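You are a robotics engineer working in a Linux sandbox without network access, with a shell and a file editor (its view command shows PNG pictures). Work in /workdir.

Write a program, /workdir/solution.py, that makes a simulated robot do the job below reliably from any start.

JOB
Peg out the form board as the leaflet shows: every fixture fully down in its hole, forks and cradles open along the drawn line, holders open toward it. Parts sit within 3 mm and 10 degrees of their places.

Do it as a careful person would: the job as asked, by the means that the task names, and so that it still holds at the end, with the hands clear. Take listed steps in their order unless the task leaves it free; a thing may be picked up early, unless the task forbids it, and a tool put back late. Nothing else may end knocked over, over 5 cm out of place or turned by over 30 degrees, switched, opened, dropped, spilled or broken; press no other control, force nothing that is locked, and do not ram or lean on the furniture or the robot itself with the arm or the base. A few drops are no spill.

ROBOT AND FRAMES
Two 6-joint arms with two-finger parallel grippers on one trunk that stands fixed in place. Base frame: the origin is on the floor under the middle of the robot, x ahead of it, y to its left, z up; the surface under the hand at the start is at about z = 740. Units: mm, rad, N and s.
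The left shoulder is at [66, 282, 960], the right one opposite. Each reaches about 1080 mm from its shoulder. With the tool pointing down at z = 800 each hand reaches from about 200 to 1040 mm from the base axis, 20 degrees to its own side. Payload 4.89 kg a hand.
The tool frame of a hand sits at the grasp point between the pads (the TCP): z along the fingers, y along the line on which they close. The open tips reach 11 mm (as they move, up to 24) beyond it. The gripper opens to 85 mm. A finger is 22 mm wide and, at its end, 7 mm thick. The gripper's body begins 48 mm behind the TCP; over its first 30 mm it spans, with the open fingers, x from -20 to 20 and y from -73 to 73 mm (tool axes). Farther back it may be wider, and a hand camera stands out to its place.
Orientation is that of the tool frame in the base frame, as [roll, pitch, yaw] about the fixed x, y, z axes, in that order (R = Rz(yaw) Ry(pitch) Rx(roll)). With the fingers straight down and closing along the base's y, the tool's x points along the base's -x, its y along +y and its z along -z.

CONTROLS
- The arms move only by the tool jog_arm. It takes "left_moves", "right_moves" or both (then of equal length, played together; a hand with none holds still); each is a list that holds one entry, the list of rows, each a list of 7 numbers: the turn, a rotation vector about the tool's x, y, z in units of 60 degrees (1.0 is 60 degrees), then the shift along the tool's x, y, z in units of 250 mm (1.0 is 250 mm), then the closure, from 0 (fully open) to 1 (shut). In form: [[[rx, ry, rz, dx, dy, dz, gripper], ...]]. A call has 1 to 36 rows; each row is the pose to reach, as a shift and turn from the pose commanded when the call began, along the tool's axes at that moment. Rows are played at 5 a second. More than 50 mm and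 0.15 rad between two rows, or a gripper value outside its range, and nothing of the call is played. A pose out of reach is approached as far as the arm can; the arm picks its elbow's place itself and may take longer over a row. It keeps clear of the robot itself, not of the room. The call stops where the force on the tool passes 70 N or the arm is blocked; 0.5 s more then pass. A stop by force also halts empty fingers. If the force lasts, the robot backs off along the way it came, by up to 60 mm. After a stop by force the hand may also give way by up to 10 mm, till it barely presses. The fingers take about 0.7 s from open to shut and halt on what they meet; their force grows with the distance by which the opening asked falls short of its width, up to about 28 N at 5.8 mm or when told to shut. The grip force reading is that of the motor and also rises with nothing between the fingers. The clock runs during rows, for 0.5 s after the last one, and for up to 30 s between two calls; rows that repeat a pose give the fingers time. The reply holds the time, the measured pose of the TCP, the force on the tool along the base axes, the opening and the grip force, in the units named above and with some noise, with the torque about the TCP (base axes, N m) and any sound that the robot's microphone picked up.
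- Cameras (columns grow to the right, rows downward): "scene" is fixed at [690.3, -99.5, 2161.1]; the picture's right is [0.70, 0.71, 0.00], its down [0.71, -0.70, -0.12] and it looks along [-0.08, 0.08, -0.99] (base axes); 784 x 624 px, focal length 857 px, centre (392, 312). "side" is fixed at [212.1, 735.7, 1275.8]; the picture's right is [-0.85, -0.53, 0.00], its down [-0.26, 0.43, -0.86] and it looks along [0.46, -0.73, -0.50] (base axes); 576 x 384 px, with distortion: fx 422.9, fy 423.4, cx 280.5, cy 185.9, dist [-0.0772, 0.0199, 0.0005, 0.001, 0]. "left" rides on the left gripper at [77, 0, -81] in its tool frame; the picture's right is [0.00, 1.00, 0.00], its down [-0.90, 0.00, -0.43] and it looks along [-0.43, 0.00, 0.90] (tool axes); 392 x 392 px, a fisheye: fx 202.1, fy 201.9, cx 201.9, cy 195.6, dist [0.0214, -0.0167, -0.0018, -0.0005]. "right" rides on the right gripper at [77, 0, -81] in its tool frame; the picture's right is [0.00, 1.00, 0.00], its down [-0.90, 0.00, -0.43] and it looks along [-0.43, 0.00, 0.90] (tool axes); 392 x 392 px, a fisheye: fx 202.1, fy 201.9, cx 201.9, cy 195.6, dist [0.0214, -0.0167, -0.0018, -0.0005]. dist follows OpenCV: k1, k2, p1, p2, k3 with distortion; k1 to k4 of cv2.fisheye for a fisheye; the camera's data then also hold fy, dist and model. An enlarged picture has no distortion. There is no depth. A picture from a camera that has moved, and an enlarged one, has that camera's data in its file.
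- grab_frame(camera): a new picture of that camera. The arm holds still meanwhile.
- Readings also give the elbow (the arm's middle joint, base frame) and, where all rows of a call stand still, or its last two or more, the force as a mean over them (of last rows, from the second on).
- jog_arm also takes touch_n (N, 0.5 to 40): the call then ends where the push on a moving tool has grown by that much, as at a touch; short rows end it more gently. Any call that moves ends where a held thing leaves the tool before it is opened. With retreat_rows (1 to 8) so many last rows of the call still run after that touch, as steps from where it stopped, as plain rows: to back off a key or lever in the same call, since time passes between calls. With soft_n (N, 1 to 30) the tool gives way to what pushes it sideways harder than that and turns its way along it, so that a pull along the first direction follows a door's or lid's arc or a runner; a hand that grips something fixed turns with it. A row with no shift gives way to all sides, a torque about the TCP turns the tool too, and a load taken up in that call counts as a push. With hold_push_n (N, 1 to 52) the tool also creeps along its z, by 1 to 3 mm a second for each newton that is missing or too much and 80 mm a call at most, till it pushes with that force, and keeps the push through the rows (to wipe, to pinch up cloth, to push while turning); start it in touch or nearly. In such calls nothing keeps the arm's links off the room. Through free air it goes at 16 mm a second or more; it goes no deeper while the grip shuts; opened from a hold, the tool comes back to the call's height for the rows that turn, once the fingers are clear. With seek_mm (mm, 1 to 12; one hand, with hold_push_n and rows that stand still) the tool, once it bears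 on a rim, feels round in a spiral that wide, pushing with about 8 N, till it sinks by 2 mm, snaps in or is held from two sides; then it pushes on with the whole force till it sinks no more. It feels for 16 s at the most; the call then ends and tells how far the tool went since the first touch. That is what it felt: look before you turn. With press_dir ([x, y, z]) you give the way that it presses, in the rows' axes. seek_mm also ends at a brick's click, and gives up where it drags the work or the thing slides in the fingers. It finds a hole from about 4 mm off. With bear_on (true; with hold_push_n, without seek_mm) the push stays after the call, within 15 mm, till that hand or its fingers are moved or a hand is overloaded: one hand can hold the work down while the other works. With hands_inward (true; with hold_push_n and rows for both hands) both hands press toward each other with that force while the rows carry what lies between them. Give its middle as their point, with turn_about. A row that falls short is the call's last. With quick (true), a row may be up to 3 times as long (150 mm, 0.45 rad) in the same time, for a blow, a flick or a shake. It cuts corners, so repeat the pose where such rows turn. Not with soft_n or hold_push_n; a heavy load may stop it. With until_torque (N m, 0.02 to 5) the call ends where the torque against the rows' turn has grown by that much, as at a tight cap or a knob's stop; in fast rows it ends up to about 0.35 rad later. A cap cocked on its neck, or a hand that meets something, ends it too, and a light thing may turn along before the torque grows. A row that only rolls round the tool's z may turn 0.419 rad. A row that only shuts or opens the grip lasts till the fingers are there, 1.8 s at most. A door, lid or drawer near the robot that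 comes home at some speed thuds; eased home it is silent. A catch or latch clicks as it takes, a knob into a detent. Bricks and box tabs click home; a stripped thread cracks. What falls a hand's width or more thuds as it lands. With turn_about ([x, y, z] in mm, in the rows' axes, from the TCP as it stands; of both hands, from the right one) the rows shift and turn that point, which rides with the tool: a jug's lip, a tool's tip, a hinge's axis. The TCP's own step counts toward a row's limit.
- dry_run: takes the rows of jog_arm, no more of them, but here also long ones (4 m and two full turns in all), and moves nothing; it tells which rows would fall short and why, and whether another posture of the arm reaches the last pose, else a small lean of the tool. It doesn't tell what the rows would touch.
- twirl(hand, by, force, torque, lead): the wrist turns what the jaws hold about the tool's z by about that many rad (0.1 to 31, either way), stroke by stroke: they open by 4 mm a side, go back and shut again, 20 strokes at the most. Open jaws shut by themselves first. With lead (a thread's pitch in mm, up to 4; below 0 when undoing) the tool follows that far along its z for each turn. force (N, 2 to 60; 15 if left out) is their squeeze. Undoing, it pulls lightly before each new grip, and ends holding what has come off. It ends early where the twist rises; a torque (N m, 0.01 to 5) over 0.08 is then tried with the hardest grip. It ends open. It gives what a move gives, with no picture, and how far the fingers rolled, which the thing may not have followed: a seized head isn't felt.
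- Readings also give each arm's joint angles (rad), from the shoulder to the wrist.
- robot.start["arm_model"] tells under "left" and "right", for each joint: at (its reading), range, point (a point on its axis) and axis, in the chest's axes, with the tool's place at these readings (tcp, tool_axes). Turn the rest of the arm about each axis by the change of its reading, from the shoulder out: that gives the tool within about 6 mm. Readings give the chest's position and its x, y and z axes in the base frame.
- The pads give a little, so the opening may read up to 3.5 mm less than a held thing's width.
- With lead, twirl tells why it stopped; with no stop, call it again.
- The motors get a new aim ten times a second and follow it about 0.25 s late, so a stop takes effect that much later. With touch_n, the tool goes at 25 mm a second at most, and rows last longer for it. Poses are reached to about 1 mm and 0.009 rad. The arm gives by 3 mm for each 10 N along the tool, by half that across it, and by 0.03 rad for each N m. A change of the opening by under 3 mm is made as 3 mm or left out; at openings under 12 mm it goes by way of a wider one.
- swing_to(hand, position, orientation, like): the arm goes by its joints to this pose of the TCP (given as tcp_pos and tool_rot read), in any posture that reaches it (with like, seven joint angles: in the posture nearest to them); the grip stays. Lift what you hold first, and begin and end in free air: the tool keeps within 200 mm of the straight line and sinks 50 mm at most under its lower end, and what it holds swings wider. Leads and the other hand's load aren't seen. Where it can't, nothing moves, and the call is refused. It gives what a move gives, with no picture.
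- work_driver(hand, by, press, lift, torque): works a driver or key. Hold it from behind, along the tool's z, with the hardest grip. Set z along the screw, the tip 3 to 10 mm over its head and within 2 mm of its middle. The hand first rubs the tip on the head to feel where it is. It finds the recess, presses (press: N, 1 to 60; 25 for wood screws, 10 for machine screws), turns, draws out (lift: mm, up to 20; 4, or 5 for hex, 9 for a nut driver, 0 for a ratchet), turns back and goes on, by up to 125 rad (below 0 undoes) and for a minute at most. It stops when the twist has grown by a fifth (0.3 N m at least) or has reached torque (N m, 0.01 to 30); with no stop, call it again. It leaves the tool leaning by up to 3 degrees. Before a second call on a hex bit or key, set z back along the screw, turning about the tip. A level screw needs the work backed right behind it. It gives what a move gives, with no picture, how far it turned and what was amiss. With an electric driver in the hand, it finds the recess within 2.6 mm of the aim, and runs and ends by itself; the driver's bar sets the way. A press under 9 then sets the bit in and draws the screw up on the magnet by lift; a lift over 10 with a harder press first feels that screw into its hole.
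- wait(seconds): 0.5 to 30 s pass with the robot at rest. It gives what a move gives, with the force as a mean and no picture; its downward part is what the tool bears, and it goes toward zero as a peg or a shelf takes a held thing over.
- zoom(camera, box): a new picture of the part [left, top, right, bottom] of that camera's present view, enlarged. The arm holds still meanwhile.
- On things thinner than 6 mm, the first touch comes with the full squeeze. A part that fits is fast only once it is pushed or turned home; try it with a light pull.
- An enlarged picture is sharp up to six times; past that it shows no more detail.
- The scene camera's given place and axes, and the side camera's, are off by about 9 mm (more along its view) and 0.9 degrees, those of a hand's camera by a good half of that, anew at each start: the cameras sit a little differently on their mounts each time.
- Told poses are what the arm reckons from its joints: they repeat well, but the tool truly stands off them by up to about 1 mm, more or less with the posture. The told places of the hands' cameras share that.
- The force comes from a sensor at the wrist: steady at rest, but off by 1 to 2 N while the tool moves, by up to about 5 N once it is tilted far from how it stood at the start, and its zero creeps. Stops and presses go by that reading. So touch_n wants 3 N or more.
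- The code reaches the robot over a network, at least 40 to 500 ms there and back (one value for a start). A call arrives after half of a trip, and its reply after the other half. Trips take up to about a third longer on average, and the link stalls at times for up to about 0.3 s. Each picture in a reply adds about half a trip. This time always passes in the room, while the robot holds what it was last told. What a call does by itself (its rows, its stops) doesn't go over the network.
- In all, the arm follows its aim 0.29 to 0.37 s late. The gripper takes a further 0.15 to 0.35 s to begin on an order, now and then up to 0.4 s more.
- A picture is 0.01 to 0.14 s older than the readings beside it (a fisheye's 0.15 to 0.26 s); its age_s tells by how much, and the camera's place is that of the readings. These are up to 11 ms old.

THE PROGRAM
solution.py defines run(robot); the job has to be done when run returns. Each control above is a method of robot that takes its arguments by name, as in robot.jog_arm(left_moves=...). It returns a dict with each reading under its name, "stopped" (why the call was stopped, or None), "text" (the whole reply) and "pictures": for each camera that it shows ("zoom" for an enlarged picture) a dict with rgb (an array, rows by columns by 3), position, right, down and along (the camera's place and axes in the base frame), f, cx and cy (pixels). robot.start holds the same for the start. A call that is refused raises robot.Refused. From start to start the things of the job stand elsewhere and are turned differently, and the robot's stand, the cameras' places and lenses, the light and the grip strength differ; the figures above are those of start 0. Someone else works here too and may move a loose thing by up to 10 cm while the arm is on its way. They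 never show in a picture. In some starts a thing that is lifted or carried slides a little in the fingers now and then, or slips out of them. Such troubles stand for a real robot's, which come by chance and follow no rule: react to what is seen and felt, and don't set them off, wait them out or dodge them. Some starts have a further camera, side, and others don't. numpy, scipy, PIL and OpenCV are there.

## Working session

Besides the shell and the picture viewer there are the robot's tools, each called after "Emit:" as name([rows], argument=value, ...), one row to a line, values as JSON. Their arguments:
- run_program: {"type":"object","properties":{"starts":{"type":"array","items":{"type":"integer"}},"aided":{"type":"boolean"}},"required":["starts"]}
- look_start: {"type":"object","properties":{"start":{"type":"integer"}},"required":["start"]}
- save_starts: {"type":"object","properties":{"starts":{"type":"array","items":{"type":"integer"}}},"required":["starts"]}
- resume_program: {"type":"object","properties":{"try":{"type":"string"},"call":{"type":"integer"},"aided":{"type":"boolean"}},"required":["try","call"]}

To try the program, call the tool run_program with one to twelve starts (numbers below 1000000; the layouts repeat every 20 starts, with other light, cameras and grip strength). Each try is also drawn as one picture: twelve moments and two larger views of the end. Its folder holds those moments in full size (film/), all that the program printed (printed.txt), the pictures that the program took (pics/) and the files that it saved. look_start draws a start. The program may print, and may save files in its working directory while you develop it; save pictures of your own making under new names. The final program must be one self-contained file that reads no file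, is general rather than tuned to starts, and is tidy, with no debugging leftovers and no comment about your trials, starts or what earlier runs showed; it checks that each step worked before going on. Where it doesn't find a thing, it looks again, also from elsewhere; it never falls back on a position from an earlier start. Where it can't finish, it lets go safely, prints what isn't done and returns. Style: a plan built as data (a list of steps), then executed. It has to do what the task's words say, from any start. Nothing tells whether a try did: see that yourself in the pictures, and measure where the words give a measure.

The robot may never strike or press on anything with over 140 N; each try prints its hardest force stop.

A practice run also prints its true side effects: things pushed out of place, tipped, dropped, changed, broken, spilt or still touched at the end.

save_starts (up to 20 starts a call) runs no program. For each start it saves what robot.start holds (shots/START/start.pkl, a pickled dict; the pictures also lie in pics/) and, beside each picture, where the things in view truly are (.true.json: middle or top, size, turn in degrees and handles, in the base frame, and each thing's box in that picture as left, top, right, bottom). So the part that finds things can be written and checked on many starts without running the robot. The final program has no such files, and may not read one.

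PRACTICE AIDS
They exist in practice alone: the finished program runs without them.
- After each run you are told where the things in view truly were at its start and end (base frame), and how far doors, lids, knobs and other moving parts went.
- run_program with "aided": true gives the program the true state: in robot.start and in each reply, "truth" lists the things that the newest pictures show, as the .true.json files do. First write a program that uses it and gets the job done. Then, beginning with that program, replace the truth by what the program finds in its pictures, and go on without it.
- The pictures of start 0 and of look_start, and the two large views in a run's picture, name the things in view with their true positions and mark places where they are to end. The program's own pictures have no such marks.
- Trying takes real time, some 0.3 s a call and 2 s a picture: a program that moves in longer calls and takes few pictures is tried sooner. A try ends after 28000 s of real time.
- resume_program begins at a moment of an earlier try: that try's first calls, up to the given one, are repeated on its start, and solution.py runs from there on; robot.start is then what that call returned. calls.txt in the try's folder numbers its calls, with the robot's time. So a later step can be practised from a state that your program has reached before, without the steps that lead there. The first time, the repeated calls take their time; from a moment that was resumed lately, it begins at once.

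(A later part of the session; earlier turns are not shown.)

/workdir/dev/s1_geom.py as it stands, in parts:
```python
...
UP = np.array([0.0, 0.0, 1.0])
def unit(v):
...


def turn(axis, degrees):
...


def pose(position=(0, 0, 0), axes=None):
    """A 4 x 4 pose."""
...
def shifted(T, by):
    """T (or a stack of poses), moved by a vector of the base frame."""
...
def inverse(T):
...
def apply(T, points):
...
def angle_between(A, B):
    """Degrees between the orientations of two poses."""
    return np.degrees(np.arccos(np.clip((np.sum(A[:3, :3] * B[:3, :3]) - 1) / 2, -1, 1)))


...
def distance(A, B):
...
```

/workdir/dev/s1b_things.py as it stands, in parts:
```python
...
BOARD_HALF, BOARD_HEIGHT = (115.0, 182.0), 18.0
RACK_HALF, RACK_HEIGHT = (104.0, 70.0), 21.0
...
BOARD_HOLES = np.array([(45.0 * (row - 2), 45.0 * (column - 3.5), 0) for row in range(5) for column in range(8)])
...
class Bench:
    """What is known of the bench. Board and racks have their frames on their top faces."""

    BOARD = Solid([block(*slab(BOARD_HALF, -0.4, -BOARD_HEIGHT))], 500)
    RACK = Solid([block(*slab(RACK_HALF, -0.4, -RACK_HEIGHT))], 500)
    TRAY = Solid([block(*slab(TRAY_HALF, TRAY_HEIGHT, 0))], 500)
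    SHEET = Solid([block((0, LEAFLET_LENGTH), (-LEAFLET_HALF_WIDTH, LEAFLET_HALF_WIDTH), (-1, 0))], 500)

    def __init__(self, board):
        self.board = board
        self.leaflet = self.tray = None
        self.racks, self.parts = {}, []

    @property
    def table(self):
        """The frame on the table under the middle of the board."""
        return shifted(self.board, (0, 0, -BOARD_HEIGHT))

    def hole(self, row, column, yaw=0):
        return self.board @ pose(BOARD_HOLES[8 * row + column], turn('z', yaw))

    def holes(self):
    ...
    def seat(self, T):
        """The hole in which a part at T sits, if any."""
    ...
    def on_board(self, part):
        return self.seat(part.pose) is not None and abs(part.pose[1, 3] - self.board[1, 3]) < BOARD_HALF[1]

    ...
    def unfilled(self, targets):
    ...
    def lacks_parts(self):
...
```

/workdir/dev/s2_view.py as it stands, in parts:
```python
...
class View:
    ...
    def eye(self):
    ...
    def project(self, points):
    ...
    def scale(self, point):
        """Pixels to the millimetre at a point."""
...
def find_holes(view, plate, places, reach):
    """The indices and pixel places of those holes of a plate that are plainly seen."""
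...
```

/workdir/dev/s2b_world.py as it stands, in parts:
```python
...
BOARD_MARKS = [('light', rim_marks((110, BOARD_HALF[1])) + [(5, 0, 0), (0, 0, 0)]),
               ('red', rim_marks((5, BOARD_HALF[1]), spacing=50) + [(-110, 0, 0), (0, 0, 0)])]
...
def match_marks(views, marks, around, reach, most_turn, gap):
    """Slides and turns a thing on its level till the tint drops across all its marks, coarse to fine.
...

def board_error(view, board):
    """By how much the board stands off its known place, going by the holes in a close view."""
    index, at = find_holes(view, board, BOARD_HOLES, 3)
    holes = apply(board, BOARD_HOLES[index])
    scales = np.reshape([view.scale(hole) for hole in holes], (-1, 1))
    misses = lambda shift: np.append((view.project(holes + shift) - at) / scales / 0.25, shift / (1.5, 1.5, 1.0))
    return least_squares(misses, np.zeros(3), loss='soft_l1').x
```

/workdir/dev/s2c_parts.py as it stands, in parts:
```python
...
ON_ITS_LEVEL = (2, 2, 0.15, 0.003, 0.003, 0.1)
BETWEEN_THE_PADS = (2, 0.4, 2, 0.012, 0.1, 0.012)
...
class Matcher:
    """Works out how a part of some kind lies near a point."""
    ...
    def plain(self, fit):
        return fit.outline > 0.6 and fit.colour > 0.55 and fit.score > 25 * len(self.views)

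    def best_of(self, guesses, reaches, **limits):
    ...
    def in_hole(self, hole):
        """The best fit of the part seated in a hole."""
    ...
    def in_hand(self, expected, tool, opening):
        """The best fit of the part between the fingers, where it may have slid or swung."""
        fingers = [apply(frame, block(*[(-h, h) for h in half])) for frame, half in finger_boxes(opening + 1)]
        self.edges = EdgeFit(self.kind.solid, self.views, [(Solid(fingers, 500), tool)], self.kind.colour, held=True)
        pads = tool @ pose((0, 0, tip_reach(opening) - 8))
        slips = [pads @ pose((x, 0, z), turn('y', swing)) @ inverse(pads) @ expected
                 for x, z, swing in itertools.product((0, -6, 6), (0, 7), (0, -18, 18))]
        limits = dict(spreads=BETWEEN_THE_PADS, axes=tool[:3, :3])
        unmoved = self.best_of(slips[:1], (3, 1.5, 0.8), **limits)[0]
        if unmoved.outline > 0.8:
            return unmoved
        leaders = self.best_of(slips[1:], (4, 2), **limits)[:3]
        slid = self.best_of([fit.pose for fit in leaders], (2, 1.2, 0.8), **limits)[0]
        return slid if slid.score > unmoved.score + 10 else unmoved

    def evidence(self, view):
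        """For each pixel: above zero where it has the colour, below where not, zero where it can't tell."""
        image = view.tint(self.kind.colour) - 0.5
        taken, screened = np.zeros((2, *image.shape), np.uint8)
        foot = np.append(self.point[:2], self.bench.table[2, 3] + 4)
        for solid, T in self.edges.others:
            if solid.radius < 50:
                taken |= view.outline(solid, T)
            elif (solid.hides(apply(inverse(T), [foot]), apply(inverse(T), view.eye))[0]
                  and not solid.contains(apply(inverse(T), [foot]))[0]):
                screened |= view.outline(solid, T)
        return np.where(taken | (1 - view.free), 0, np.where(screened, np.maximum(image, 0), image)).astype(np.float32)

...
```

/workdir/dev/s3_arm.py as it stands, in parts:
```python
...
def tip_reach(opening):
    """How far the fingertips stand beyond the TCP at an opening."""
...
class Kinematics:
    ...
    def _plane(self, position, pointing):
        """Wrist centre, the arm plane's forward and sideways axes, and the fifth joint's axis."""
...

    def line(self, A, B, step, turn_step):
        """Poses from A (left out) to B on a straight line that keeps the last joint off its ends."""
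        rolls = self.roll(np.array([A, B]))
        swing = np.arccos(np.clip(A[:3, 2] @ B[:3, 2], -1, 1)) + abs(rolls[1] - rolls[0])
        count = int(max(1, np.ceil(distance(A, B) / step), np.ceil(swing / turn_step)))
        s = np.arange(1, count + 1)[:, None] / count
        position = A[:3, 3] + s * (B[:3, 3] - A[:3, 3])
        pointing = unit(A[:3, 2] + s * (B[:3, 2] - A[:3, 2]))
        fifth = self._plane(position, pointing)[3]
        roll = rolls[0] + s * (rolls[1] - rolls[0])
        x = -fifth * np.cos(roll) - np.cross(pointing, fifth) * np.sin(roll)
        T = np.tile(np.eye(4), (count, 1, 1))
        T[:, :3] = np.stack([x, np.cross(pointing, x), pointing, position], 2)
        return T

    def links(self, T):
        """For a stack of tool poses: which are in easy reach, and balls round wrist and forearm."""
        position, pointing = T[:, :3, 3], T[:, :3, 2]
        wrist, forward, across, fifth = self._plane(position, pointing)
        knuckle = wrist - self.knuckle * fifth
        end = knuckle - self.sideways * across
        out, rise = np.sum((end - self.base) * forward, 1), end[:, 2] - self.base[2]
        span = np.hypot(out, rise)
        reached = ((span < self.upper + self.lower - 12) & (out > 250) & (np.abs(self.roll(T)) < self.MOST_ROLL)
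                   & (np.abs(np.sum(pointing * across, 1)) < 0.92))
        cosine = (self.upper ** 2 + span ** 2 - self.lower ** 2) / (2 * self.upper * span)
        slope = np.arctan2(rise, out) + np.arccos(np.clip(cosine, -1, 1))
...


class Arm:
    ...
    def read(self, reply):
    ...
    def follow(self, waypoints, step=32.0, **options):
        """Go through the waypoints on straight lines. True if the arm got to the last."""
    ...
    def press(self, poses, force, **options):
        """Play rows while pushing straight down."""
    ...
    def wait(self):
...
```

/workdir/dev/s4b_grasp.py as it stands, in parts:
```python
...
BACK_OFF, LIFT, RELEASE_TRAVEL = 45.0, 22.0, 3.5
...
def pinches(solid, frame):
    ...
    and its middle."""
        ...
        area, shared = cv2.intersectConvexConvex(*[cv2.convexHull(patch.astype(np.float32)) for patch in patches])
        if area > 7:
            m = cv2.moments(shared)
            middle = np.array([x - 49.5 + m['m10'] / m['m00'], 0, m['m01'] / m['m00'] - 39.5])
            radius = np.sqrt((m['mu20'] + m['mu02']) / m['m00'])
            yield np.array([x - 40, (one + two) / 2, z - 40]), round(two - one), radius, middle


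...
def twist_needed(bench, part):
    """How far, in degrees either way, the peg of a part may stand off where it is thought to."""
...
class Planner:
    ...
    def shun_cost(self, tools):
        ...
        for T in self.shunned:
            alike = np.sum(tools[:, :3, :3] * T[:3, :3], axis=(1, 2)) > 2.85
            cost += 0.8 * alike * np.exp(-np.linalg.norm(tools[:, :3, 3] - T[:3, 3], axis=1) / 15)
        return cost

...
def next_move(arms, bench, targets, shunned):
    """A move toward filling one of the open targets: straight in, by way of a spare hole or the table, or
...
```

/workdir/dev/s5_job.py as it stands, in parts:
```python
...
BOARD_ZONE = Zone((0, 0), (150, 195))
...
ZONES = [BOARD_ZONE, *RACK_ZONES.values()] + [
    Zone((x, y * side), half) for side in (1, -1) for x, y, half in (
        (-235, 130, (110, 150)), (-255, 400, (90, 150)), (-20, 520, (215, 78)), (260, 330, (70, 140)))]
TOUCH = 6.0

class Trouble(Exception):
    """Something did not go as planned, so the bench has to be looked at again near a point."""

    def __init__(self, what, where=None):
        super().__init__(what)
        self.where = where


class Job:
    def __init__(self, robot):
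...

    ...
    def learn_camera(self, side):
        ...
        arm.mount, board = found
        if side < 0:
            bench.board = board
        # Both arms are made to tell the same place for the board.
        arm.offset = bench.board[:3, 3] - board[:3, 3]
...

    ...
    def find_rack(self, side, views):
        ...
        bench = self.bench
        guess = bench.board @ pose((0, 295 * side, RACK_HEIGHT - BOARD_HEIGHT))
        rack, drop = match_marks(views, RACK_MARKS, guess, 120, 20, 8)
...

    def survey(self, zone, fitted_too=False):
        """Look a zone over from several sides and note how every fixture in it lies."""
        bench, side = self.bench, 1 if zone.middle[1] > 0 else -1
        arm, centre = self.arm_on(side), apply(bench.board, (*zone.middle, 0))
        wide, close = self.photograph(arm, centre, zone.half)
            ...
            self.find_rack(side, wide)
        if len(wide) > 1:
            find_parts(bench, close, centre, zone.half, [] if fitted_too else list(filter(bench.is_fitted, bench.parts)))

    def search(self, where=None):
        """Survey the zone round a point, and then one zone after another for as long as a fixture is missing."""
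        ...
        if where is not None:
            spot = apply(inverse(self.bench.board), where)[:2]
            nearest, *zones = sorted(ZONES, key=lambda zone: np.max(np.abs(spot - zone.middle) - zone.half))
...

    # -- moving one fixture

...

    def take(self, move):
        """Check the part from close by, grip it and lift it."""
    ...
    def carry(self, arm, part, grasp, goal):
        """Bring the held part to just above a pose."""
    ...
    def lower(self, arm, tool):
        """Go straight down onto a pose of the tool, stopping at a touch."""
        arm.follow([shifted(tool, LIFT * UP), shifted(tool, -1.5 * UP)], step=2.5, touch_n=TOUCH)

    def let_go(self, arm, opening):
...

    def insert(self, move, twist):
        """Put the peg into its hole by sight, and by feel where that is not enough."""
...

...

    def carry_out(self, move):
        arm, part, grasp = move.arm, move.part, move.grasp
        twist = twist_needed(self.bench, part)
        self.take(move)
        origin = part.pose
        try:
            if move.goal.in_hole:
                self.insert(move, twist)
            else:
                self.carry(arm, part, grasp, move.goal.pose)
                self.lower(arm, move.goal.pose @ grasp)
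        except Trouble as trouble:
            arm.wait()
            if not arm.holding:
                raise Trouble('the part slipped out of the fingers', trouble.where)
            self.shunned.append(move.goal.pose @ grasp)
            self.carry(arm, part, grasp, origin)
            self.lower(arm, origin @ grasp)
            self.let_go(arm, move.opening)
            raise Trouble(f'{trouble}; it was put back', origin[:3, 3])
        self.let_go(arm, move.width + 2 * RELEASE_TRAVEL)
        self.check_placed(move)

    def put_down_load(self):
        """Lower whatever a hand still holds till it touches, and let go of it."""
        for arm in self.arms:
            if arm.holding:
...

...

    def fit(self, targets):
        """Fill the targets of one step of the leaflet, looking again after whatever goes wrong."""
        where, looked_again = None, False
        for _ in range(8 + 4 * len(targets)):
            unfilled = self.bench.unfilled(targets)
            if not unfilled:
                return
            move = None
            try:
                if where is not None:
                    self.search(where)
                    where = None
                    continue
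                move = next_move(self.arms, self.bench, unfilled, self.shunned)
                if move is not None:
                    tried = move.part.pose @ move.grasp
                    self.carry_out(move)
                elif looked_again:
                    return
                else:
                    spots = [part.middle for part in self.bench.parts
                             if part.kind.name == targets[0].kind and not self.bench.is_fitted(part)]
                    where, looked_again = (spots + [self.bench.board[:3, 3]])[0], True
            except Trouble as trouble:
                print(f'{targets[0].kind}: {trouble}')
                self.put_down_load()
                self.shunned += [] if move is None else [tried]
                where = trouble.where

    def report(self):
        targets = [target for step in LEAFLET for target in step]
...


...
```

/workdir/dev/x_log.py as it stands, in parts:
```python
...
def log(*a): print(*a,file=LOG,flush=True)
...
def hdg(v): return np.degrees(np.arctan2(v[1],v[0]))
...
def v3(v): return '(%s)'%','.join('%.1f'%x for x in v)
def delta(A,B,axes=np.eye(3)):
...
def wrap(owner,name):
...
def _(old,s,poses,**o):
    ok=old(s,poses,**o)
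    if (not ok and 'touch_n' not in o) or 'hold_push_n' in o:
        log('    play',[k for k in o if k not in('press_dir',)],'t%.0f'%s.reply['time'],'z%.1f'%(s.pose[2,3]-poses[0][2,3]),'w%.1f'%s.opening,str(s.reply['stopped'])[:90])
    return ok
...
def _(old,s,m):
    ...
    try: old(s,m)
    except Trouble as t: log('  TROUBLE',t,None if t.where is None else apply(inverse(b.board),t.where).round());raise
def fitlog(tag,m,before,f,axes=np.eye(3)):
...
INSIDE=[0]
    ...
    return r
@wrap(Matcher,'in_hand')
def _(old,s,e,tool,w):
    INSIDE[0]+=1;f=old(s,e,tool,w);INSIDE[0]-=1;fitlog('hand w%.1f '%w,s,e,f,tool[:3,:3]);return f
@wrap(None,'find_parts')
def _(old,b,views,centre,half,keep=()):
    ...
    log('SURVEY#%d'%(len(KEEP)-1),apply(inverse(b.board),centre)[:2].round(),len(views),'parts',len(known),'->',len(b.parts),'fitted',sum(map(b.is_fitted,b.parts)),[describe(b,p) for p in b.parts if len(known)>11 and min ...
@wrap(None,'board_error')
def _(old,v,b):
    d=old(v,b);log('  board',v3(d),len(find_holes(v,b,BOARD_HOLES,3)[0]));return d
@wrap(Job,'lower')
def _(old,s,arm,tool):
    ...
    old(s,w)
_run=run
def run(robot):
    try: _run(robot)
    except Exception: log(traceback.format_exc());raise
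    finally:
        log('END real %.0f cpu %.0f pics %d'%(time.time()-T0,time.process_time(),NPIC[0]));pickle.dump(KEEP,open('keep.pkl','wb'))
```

```bash
cd /workdir/dev; python3 - <<'EOF'
import re
def sub(f,a,b,n=1):
    s=open(f).read();assert s.count(a)>=1,(f,a);open(f,'w').write(s.replace(a,b))
def between(f,a,b,new):
    s=open(f).read();i=s.index(a);j=s.index(b,i) if b else len(s);open(f,'w').write(s[:i]+new+s[j:])

between('s3_arm.py','    def line(self','    def links(self','''    def line(self, A, B, step, turn_step):
        """Poses from A (left out) to B on a straight line that keeps the last joint off its ends."""
        rolls = self.roll(np.array([A, B]))
        count = int(max(1, np.ceil(distance(A, B) / step), np.ceil(np.radians(angle_between(A, B)) / turn_step)))
        while True:
            s = np.arange(count + 1)[:, None] / count
            position = A[:3, 3] + s * (B[:3, 3] - A[:3, 3])
            pointing = unit(A[:3, 2] + s * (B[:3, 2] - A[:3, 2]))
            fifth = self._plane(position, pointing)[3]
            roll = rolls[0] + s * (rolls[1] - rolls[0])
            x = -fifth * np.cos(roll) - np.cross(pointing, fifth) * np.sin(roll)
            T = np.tile(np.eye(4), (count + 1, 1, 1))
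            T[:, :3] = np.stack([x, np.cross(pointing, x), pointing, position], 2)
            if count > 400 or np.radians(angle_between(T[:-1], T[1:]).max()) < 1.2 * turn_step:
                return T[1:]
            count += 1 + count // 4

''')
sub('s1_geom.py','''    """Degrees between the orientations of two poses."""
    return np.degrees(np.arccos(np.clip((np.sum(A[:3, :3] * B[:3, :3]) - 1) / 2, -1, 1)))''','''    """Degrees between the orientations of two poses (or stacks of them)."""
    return np.degrees(np.arccos(np.clip((np.sum(A[..., :3, :3] * B[..., :3, :3], axis=(-1, -2)) - 1) / 2, -1, 1)))''')
sub('s4b_grasp.py','''            alike = np.sum(tools[:, :3, :3] * T[:3, :3], axis=(1, 2)) > 2.85
''','''            alike = angle_between(tools, T) < 22
''')
sub('s4b_grasp.py','''        if area > 7:
''','''        if area > 4:
''')
sub('s4b_grasp.py','''            yield np.array([x - 40, (one + two) / 2, z - 40]), round(two - one), radius, middle
''','''            if radius > 1.4:
                yield np.array([x - 40, (one + two) / 2, z - 40]), round(two - one), radius, middle
''')
between('s1b_things.py','''    def __init__(self, board):''','    def hole(self','''    def __init__(self, board):
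        self.board = board
        self.table = shifted(board, -BOARD_HEIGHT * UP)
        self.leaflet = self.tray = None
        self.racks, self.parts = {}, []

    def move_board(self, board):
        """Note that the board has slid, and the parts in its holes with it."""
        for part in filter(self.on_board, self.parts):
            part.pose = board @ inverse(self.board) @ part.pose
        self.board = board

''')
sub('s1b_things.py','''    """What is known of the bench. Board and racks have their frames on their top faces."""''','''    """What is known of the bench. Board and racks have their frames on their top faces; the table's frame lies
    under the middle of the board as it was first found."""''')
sub('s1b_things.py','''        return self.seat(part.pose) is not None and abs(part.pose[1, 3] - self.board[1, 3]) < BOARD_HALF[1]''','''        return self.seat(part.pose) is not None and abs((inverse(self.board) @ part.pose)[1, 3]) < BOARD_HALF[1]''')
between('s2b_world.py','def board_error',None,'''def follow_board(views, board, about):
    """Where the board is now, going by the holes in close views of a point on it."""
    slid = lambda x: pose(about + (x[0], x[1], 0), turn('z', x[3])) @ pose(-about) @ board
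    seen = [(view, *find_holes(view, board, BOARD_HOLES, 5)) for view in views]

    def misses(x):
        holes = apply(slid(x), BOARD_HOLES) + x[2] * UP
        return np.concatenate([x / (2, 2, 0.7, 0.2)] + [
            np.ravel(view.project(holes[index]) - at) / view.scale(about) / 0.25 for view, index, at in seen])

    return slid(least_squares(misses, np.zeros(4), loss='soft_l1').x)
''')
sub('s2c_parts.py','''        return fit.outline > 0.6 and fit.colour > 0.55 and fit.score > 25 * len(self.views)''','''        """Whether a fit leaves no doubt: by outline and colour, or by a near-perfect outline alone."""
        return fit.score > 25 * len(self.views) and (fit.outline > 0.6 and fit.colour > 0.5
                                                     or fit.outline > 0.78 and fit.colour > 0.15)''')
between('s2c_parts.py','''        pads = tool @ pose(''','    def evidence','''        # One picture tells little of distance, so the part is taken to be as far away as expected unless it has slid.
        sight = unit(self.point - self.views[0].eye)
        aside = unit(np.cross(tool[:3, 1], sight))
        unmoved = self.best_of([expected], (3, 1.5, 0.8), spreads=(2, 0.3, 0.2, 0.003, 0.003, 0.003),
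                               axes=np.column_stack([aside, np.cross(sight, aside), sight]))[0]
        pads = tool @ pose((0, 0, tip_reach(opening) - 8))
        slips = [pads @ pose((x, 0, z), turn('y', swing)) @ inverse(pads) @ expected
                 for x, z, swing in itertools.product((0, -6, 6), (0, 7), (0, -18, 18))]
        limits = dict(spreads=BETWEEN_THE_PADS, axes=tool[:3, :3])
        leaders = self.best_of(slips, (4, 2), **limits)[:3]
        slid = self.best_of([fit.pose for fit in leaders], (2, 1.2, 0.8), **limits)[0]
        self.both = unmoved, slid
        return slid if distance(unmoved.pose, expected) > 1.2 or slid.score > unmoved.score + 45 else unmoved

''')
f='s5_job.py'
sub(f,'''        if side < 0:
            bench.board = board
''','''        if side < 0:
            bench = self.bench = Bench(board)
''')
sub(f,"guess = bench.board @ pose((0, 295 * side, RACK_HEIGHT - BOARD_HEIGHT))","guess = bench.table @ pose((0, 295 * side, RACK_HEIGHT))")
sub(f,"apply(bench.board, (*zone.middle, 0))","apply(bench.table, (*zone.middle, BOARD_HEIGHT))")
sub(f,"spot = apply(inverse(self.bench.board), where)[:2]","spot = apply(inverse(self.bench.table), where)[:2]")
sub(f,'''        if len(wide) > 1:
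''','''        if zone == BOARD_ZONE and wide:
            board, drop = match_marks(wide, BOARD_MARKS, bench.board, 120, 15, 8)
            if drop > 0.5 and distance(board, bench.board) + 3 * angle_between(board, bench.board) > 4:
                bench.move_board(board)
            bench.move_board(follow_board(close, bench.board, bench.board[:3, 3]))
        if len(wide) > 1:
''')
sub(f,'''        arm.follow([shifted(tool, LIFT * UP), shifted(tool, -1.5 * UP)], step=2.5, touch_n=TOUCH)''','''        arm.follow([shifted(tool, (LIFT - 4) * UP)])
        arm.follow([shifted(tool, (LIFT - 4) * UP), shifted(tool, -1.5 * UP)], step=2.5, touch_n=TOUCH)''')
between(f,'    def insert(self','    def carry_out','''    def insert(self, move, place, twist):
        """Put the peg into the hole at a place on the board by sight, and by feel where that is not enough."""
        bench, arm, part, grasp = self.bench, move.arm, move.part, move.grasp
        for _ in range(3):
            self.carry(arm, part, grasp, bench.board @ place)
            part.pose = arm.pose @ inverse(grasp)
            view = arm.zoom(part.pose[:3, 3], 65)
            matcher = Matcher(bench, part.kind, [view], part.middle)
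            fit = matcher.in_hand(part.pose, view.tool, arm.opening)
            if fit.outline > 0.5:
                grasp = inverse(fit.pose) @ view.tool
            bench.move_board(follow_board([view], bench.board, apply(bench.board, place[:3, 3])))
            hole = bench.board @ place
            self.lower(arm, hole @ grasp)
            height = lambda: (arm.pose @ inverse(grasp))[2, 3] - hole[2, 3]
            push = lambda: arm.press([arm.told] * 5, 12)
            feel = lambda: arm.press([arm.told] * 3, 10, seek_mm=4)
            turn_in = lambda: self.twist(arm, hole[:3, 3], max(twist, 12))
            for remedy in [turn_in if twist > 20 and height() > 9 else push, feel, turn_in]:
                if arm.holding and height() > (3 if remedy is push else 6):
                    remedy()
            if arm.holding and height() <= 6:
                return
            arm.follow([shifted(arm.told, 10 * UP)])
        raise Trouble('the peg did not go into its hole', hole[:3, 3])

    def check_placed(self, arm, part, in_hole):
        """See that the part is where it was put."""
        matcher = self.matcher(arm, part)
        if in_hole:
            fit = matcher.in_hole(part.pose)
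        else:
            fit = matcher.best_of([part.pose], (4, 2, 1), spreads=ON_ITS_LEVEL)[0]
        if not matcher.plain(fit):
            raise Trouble('the part is not as it was put', part.middle)
        part.pose = fit.pose
        self.bench.parts.append(part)

''')
between(f,'    def carry_out','    def put_down_load','''    def carry_out(self, move):
        """Take a part and put it at its goal; if that fails, put it back where it was."""
        arm, part, grasp, goal = move.arm, move.part, move.grasp, move.goal
        twist, place = twist_needed(self.bench, part), inverse(self.bench.board) @ goal.pose
        self.take(move)
        origin = part.pose
        try:
            if goal.in_hole:
                self.insert(move, place, twist)
            else:
                self.carry(arm, part, grasp, goal.pose)
                self.lower(arm, goal.pose @ grasp)
        except Trouble as trouble:
            arm.wait()
            if not arm.holding:
                raise Trouble('the part slipped out of the fingers', *trouble.spots)
            self.shunned.append(goal.pose @ grasp)
            self.carry(arm, part, grasp, origin)
            self.lower(arm, origin @ grasp)
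            self.let_go(arm, move.opening)
            raise Trouble(f'{trouble}; it was put back', origin[:3, 3], *trouble.spots)
        self.let_go(arm, move.width + 2 * RELEASE_TRAVEL)
        part.pose = self.bench.board @ place if goal.in_hole else shifted(goal.pose, -UP)
        self.check_placed(arm, part, goal.in_hole)

''')
between(f,'class Trouble','class Job','''class Trouble(Exception):
    """Something did not go as planned, so the bench has to be looked at again near some spots."""

    def __init__(self, what, *spots):
        super().__init__(what)
        self.spots = spots


''')
between(f,'    def search(self','    # -- moving one fixture','''    def search(self, spots=()):
        """Survey the zones round some spots, and then one zone after another for as long as a fixture is missing."""
        away = lambda zone, spot: np.max(np.abs(apply(inverse(self.bench.table), spot)[:2] - zone.middle) - zone.half)
        nearest = [min(ZONES, key=lambda zone: away(zone, spot)) for spot in spots]
        for zone in sorted(ZONES, key=lambda zone: min((away(zone, spot) for spot in spots), default=0)):
            if zone in nearest or self.bench.lacks_parts():
                self.survey(zone)

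''')
between(f,'    def fit(self','    def report','''    def fit(self, targets):
        """Fill the targets of one step of the leaflet, looking again after whatever goes wrong."""
        bench, spots, stuck = self.bench, (), False
        for _ in range(8 + 4 * len(targets)):
            tried = []
            try:
                if spots:
                    self.search(spots)
                    spots = ()
                if not bench.unfilled(targets):
                    return
                move = next_move(self.arms, bench, bench.unfilled(targets), self.shunned)
                if move is not None:
                    stuck, tried = False, [move.part.pose @ move.grasp]
                    self.carry_out(move)
                elif stuck:
                    return
                else:
                    stuck, spots = True, [bench.board[:3, 3]] + [
                        part.middle for part in bench.parts if part.kind.name == targets[0].kind]
            except Trouble as trouble:
                print(f'{targets[0].kind}: {trouble}')
                self.put_down_load()
                self.shunned += tried
                spots = trouble.spots

''')
f='x_log.py'
between(f,"@wrap(None,'board_error')","@wrap(Job,'lower')",'''@wrap(None,'follow_board')
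def _(old,vs,b,about):
    B=old(vs,b,about);log('  board',v3(apply(B@inverse(b),about)-about),'%.2f'%(hdg(B[:3,0])-hdg(b[:3,0])),sum(len(find_holes(v,b,BOARD_HOLES,5)[0]) for v in vs));return B
''')
sub(f,"None if t.where is None else apply(inverse(b.board),t.where).round()","[apply(inverse(b.board),w).round().tolist() for w in t.spots]")
between(f,"@wrap(Matcher,'in_hand')","@wrap(None,'find_parts')",'''TRUTH=[None]
@wrap(Matcher,'in_hand')
def _(old,s,e,tool,w):
    INSIDE[0]+=1;f=old(s,e,tool,w);INSIDE[0]-=1;fitlog('hand w%.1f '%w,s,e,f,tool[:3,:3])
    u,sl=s.both
    extra=''
    if TRUTH[0]:
        mid=apply(e,s.kind.solid.middle);t=min(TRUTH[0],key=lambda t:np.linalg.norm(t.get('centre',np.zeros(3))-mid))
        d=t['centre']+JOB[1].arm.offset-mid
        if np.linalg.norm(d)<20: extra='TRUE '+v3(tool[:3,:3].T@d)+' tilt %s'%t.get('tilt');KEEP[-1]['truth']=t
    log('     un %.0f'%u.score,delta(e,u.pose,tool[:3,:3]),'sl %.0f'%sl.score,delta(e,sl.pose,tool[:3,:3]),extra,'SLID' if f is sl else '')
    return f
''')
sub(f,'''_run=run
def run(robot):
''','''_run=run
class Spy:
    def __init__(s,r): s.r=r
    def __getattr__(s,n): return getattr(s.r,n)
    def zoom(s,**k):
        r=s.r.zoom(**k);TRUTH[0]=r.get('truth');return r
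def run(robot):
    robot=Spy(robot)
''')
sub(f,"if (not ok and 'touch_n' not in o) or","if (not ok and ('touch_n' not in o or 'left the' in s.reply['stopped'])) or")
sub(f,"str(s.reply['stopped'])[:90]","str(s.reply['stopped']).split(':')[-1][:50]")
EOF
./build.sh x_log.py; OMP_NUM_THREADS=1 python3 t_plan.py 2 -v | head -14
```

```text
1830 ../solution.py
   l pl:seat(29,245,12) y-89 -> T(0,158) c0.30 w22/32 tilt 0/0 tipz 7
   l pl:up(-119,226,3) y-128 -> T(90,158) c0.43 w22/32 tilt 0/0 tipz 15
   l pl:L89(32,432,-6) h76 xz-1.0 -> T(-90,158) c1.67 w20/30 tilt 60/30 tipz 11
   l sw:seat(85,295,12) y179 -> T(-90,-158) c0.32 w28/38 tilt 0/0 tipz 7
   l sw:L45(-76,202,0) h-95 xz0.0 -> T(90,-158) c1.01 w22/32 tilt 16/30 tipz 12
   l sw:L89(122,420,-6) h75 xz1.0 -> T(0,-158) c1.59 w28/38 tilt 45/45 tipz 15
   l cr:seat(-82,295,11) y90 -> T(0,112) c0.40 w21/31 tilt 0/0 tipz 8
   l cr:L52(73,203,-3) h-98 xz0.1 -> T(90,112) c1.36 w26/36 tilt 9/45 tipz 12
   r po:up(119,-213,8) y30 -> T(90,-67) c1.02 w19/29 tilt 1/0 tipz 16
   r po:seat(-27,-294,17) y0 -> T(-90,-68) c1.02 w19/29 tilt 0/0 tipz 16
   r po:up(-79,-376,8) y25 -> T(-90,22) c1.05 w19/29 tilt 0/0 tipz 18
   r po:L90(-156,-339,-8) h-174 xz-1.0 -> table(-205,14) c3.74 w14/24 tilt 5/5 tipz 18
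   l po:L89(-205,0,-8) h-90 xz-1.0 -> T(90,22) c2.26 w14/24 tilt 60/30 tipz 13
   r fo:seat(-83,-294,19) y89 -> T(-90,68) c0.20 w20/30 tilt 0/0 tipz 10
```

Emit:
run_program(starts=[1,2,3,5], aided=true)

```text
start 1: the program ran to its end; ended at 1360 s after 590 calls; force stops 0; side effects: none; picture: runs/013_start1/film.png
truly, at the start (base frame, mm): form board middle [655.0, -20.0, 749.0], turned -90.0 degrees; plug holder middle [491.0, 324.0, 750.0], turned 102.0 degrees; plug holder middle [810.0, 294.0, 750.0], turned -130.0 degrees; plug holder middle [769.0, 185.0, 751.0], turned 144.0 degrees; switch holder middle [589.0, 184.0, 751.0], turned 168.0 degrees; switch holder middle [656.0, 393.0, 751.0], turned 75.0 degrees; switch holder middle [739.0, 275.0, 770.0], turned 180.0 degrees; ferrite cradle middle [571.0, 275.0, 768.0], turned -90.0 degrees; ferrite cradle middle [627.0, 225.0, 768.0], turned 0.0 degrees; corner post middle [672.0, -233.0, 766.0], turned 130.0 degrees; corner post middle [610.0, -231.0, 766.0], turned -91.0 degrees; corner post middle [612.0, -397.0, 766.0], turned -77.0 degrees; corner post middle [760.0, -216.0, 757.0], turned 165.0 degrees; routing fork middle [683.0, -365.0, 777.0], turned -90.0 degrees; routing fork middle [739.0, -315.0, 777.0], turned 0.0 degrees; routing fork middle [571.0, -315.0, 777.0], turned -90.0 degrees
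truly, at the end (base frame, mm): form board middle [655.0, -20.0, 749.0], turned -90.0 degrees; plug holder middle [655.0, 138.0, 767.0], turned -91.0 degrees; plug holder middle [565.0, 137.0, 767.0], turned -90.0 degrees; plug holder middle [745.0, 137.0, 767.0], turned -90.0 degrees; switch holder middle [745.0, -177.0, 767.0], turned 90.0 degrees; switch holder middle [655.0, -178.0, 767.0], turned 90.0 degrees; switch holder middle [565.0, -178.0, 767.0], turned 90.0 degrees; ferrite cradle middle [655.0, 93.0, 765.0], turned -90.0 degrees; ferrite cradle middle [745.0, 92.0, 765.0], turned -90.0 degrees; corner post middle [565.0, 3.0, 773.0], turned 178.0 degrees; corner post middle [565.0, -87.0, 773.0], turned 4.0 degrees; corner post middle [745.0, -88.0, 773.0], turned 86.0 degrees; corner post middle [745.0, 3.0, 773.0], turned -95.0 degrees; routing fork middle [655.0, -133.0, 774.0], turned 90.0 degrees; routing fork middle [610.0, 3.0, 774.0], turned 0.0 degrees; routing fork middle [565.0, 48.0, 774.0], turned 90.0 degrees
The form board is pegged out.

start 2: the program ran to its end; ended at 1340 s after 675 calls; force stops 0; side effects: none; picture: runs/013_start2/film.png
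truly, at the start (base frame, mm): form board middle [655.0, -20.0, 749.0], turned -90.0 degrees; plug holder middle [536.0, 207.0, 761.0], turned -128.0 degrees; plug holder middle [688.0, 413.0, 751.0], turned 95.0 degrees; plug holder middle [685.0, 226.0, 770.0], turned -90.0 degrees; switch holder middle [579.0, 183.0, 757.0], turned -3.0 degrees; switch holder middle [778.0, 401.0, 751.0], turned -111.0 degrees; switch holder middle [741.0, 276.0, 770.0], turned -180.0 degrees; ferrite cradle middle [573.0, 275.0, 768.0], turned -90.0 degrees; ferrite cradle middle [729.0, 184.0, 754.0], turned 175.0 degrees; corner post middle [498.0, -360.0, 750.0], turned -89.0 degrees; corner post middle [774.0, -233.0, 766.0], turned 8.0 degrees; corner post middle [627.0, -315.0, 776.0], turned -90.0 degrees; corner post middle [575.0, -397.0, 766.0], turned -61.0 degrees; routing fork middle [683.0, -365.0, 777.0], turned -90.0 degrees; routing fork middle [739.0, -315.0, 777.0], turned 0.0 degrees; routing fork middle [571.0, -315.0, 777.0], turned -90.0 degrees
truly, at the end (base frame, mm): form board middle [655.0, -20.0, 749.0], turned -90.0 degrees; plug holder middle [745.0, 138.0, 767.0], turned -90.0 degrees; plug holder middle [565.0, 138.0, 767.0], turned -90.0 degrees; plug holder middle [655.0, 137.0, 767.0], turned -90.0 degrees; switch holder middle [745.0, -178.0, 767.0], turned 90.0 degrees; switch holder middle [655.0, -177.0, 767.0], turned 91.0 degrees; switch holder middle [565.0, -178.0, 767.0], turned 90.0 degrees; ferrite cradle middle [655.0, 93.0, 765.0], turned -90.0 degrees; ferrite cradle middle [745.0, 93.0, 765.0], turned -90.0 degrees; corner post middle [745.0, 2.0, 773.0], turned -177.0 degrees; corner post middle [745.0, -87.0, 773.0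], turned -2.0 degrees; corner post middle [565.0, -87.0, 773.0], turned -89.0 degrees; corner post middle [565.0, 3.0, 773.0], turned 0.0 degrees; routing fork middle [655.0, -133.0, 774.0], turned 90.0 degrees; routing fork middle [610.0, 3.0, 774.0], turned 0.0 degrees; routing fork middle [565.0, 47.0, 774.0], turned 90.0 degrees
post: the peg did not go into its hole; it was put back
post: the part slipped out of the fingers
The form board is pegged out.

start 3: the program ran to its end; ended at 1065 s after 509 calls; force stops 0; side effects: none; picture: runs/013_start3/film.png
truly, at the start (base frame, mm): form board middle [605.0, -70.0, 749.0], turned -90.0 degrees; plug holder middle [676.0, 308.0, 761.0], turned -44.0 degrees; plug holder middle [487.0, 149.0, 761.0], turned -167.0 degrees; plug holder middle [635.0, 162.0, 770.0], turned -94.0 degrees; switch holder middle [555.0, 308.0, 761.0], turned -49.0 degrees; switch holder middle [494.0, 309.0, 761.0], turned 86.0 degrees; switch holder middle [571.0, 333.0, 751.0], turned -25.0 degrees; ferrite cradle middle [527.0, 219.0, 768.0], turned -94.0 degrees; ferrite cradle middle [580.0, 166.0, 768.0], turned -4.0 degrees; corner post middle [514.0, -453.0, 750.0], turned -76.0 degrees; corner post middle [584.0, -448.0, 766.0], turned -85.0 degrees; corner post middle [623.0, -448.0, 766.0], turned -112.0 degrees; corner post middle [485.0, -336.0, 766.0], turned -96.0 degrees; routing fork middle [633.0, -415.0, 777.0], turned -90.0 degrees; routing fork middle [689.0, -365.0, 777.0], turned 0.0 degrees; routing fork middle [521.0, -365.0, 777.0], turned -90.0 degrees
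truly, at the end (base frame, mm): form board middle [605.0, -70.0, 749.0], turned -90.0 degrees; plug holder middle [515.0, 87.0, 767.0], turned -91.0 degrees; plug holder middle [605.0, 88.0, 767.0], turned -90.0 degrees; plug holder middle [695.0, 88.0, 767.0], turned -90.0 degrees; switch holder middle [515.0, -228.0, 767.0], turned 90.0 degrees; switch holder middle [605.0, -227.0, 767.0], turned 90.0 degrees; switch holder middle [695.0, -227.0, 767.0], turned 89.0 degrees; ferrite cradle middle [605.0, 43.0, 765.0], turned -90.0 degrees; ferrite cradle middle [695.0, 42.0, 765.0], turned -90.0 degrees; corner post middle [515.0, -138.0, 773.0], turned 90.0 degrees; corner post middle [695.0, -47.0, 773.0], turned 93.0 degrees; corner post middle [515.0, -47.0, 773.0], turned -86.0 degrees; corner post middle [695.0, -138.0, 773.0], turned -90.0 degrees; routing fork middle [605.0, -183.0, 774.0], turned 90.0 degrees; routing fork middle [560.0, -48.0, 774.0], turned 0.0 degrees; routing fork middle [515.0, -3.0, 774.0], turned 90.0 degrees
The form board is pegged out.

start 5: the program ran to its end; ended at 1072 s after 508 calls; force stops 0; side effects: none; picture: runs/013_start5/film.png
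truly, at the start (base frame, mm): form board middle [755.0, 80.0, 749.0], turned -90.0 degrees; plug holder middle [671.0, 425.0, 770.0], turned -90.0 degrees; plug holder middle [805.0, 493.0, 750.0], turned -152.0 degrees; plug holder middle [783.0, 325.0, 770.0], turned -90.0 degrees; switch holder middle [769.0, 281.0, 754.0], turned -111.0 degrees; switch holder middle [762.0, 494.0, 751.0], turned 73.0 degrees; switch holder middle [874.0, 301.0, 761.0], turned -12.0 degrees; ferrite cradle middle [584.0, 364.0, 753.0], turned 28.0 degrees; ferrite cradle middle [914.0, 364.0, 750.0], turned -115.0 degrees; corner post middle [851.0, -299.0, 766.0], turned 91.0 degrees; corner post middle [671.0, -265.0, 775.0], turned 0.0 degrees; corner post middle [727.0, -215.0, 775.0], turned -90.0 degrees; corner post middle [783.0, -165.0, 775.0], turned 0.0 degrees; routing fork middle [783.0, -265.0, 777.0], turned -90.0 degrees; routing fork middle [839.0, -215.0, 777.0], turned 0.0 degrees; routing fork middle [671.0, -215.0, 777.0], turned -90.0 degrees
truly, at the end (base frame, mm): form board middle [755.0, 80.0, 749.0], turned -90.0 degrees; plug holder middle [845.0, 237.0, 767.0], turned -90.0 degrees; plug holder middle [665.0, 238.0, 767.0], turned -90.0 degrees; plug holder middle [755.0, 237.0, 767.0], turned -90.0 degrees; switch holder middle [845.0, -77.0, 767.0], turned 90.0 degrees; switch holder middle [665.0, -78.0, 767.0], turned 90.0 degrees; switch holder middle [755.0, -78.0, 767.0], turned 90.0 degrees; ferrite cradle middle [755.0, 192.0, 765.0], turned -89.0 degrees; ferrite cradle middle [845.0, 193.0, 765.0], turned -90.0 degrees; corner post middle [665.0, 13.0, 773.0], turned -176.0 degrees; corner post middle [845.0, 12.0, 773.0], turned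 -1.0 degrees; corner post middle [845.0, 103.0, 773.0], turned -91.0 degrees; corner post middle [665.0, 103.0, 773.0], turned -1.0 degrees; routing fork middle [755.0, -32.0, 774.0], turned -91.0 degrees; routing fork middle [800.0, 102.0, 774.0], turned 0.0 degrees; routing fork middle [665.0, 147.0, 774.0], turned -90.0 degrees
The form board is pegged out.
```

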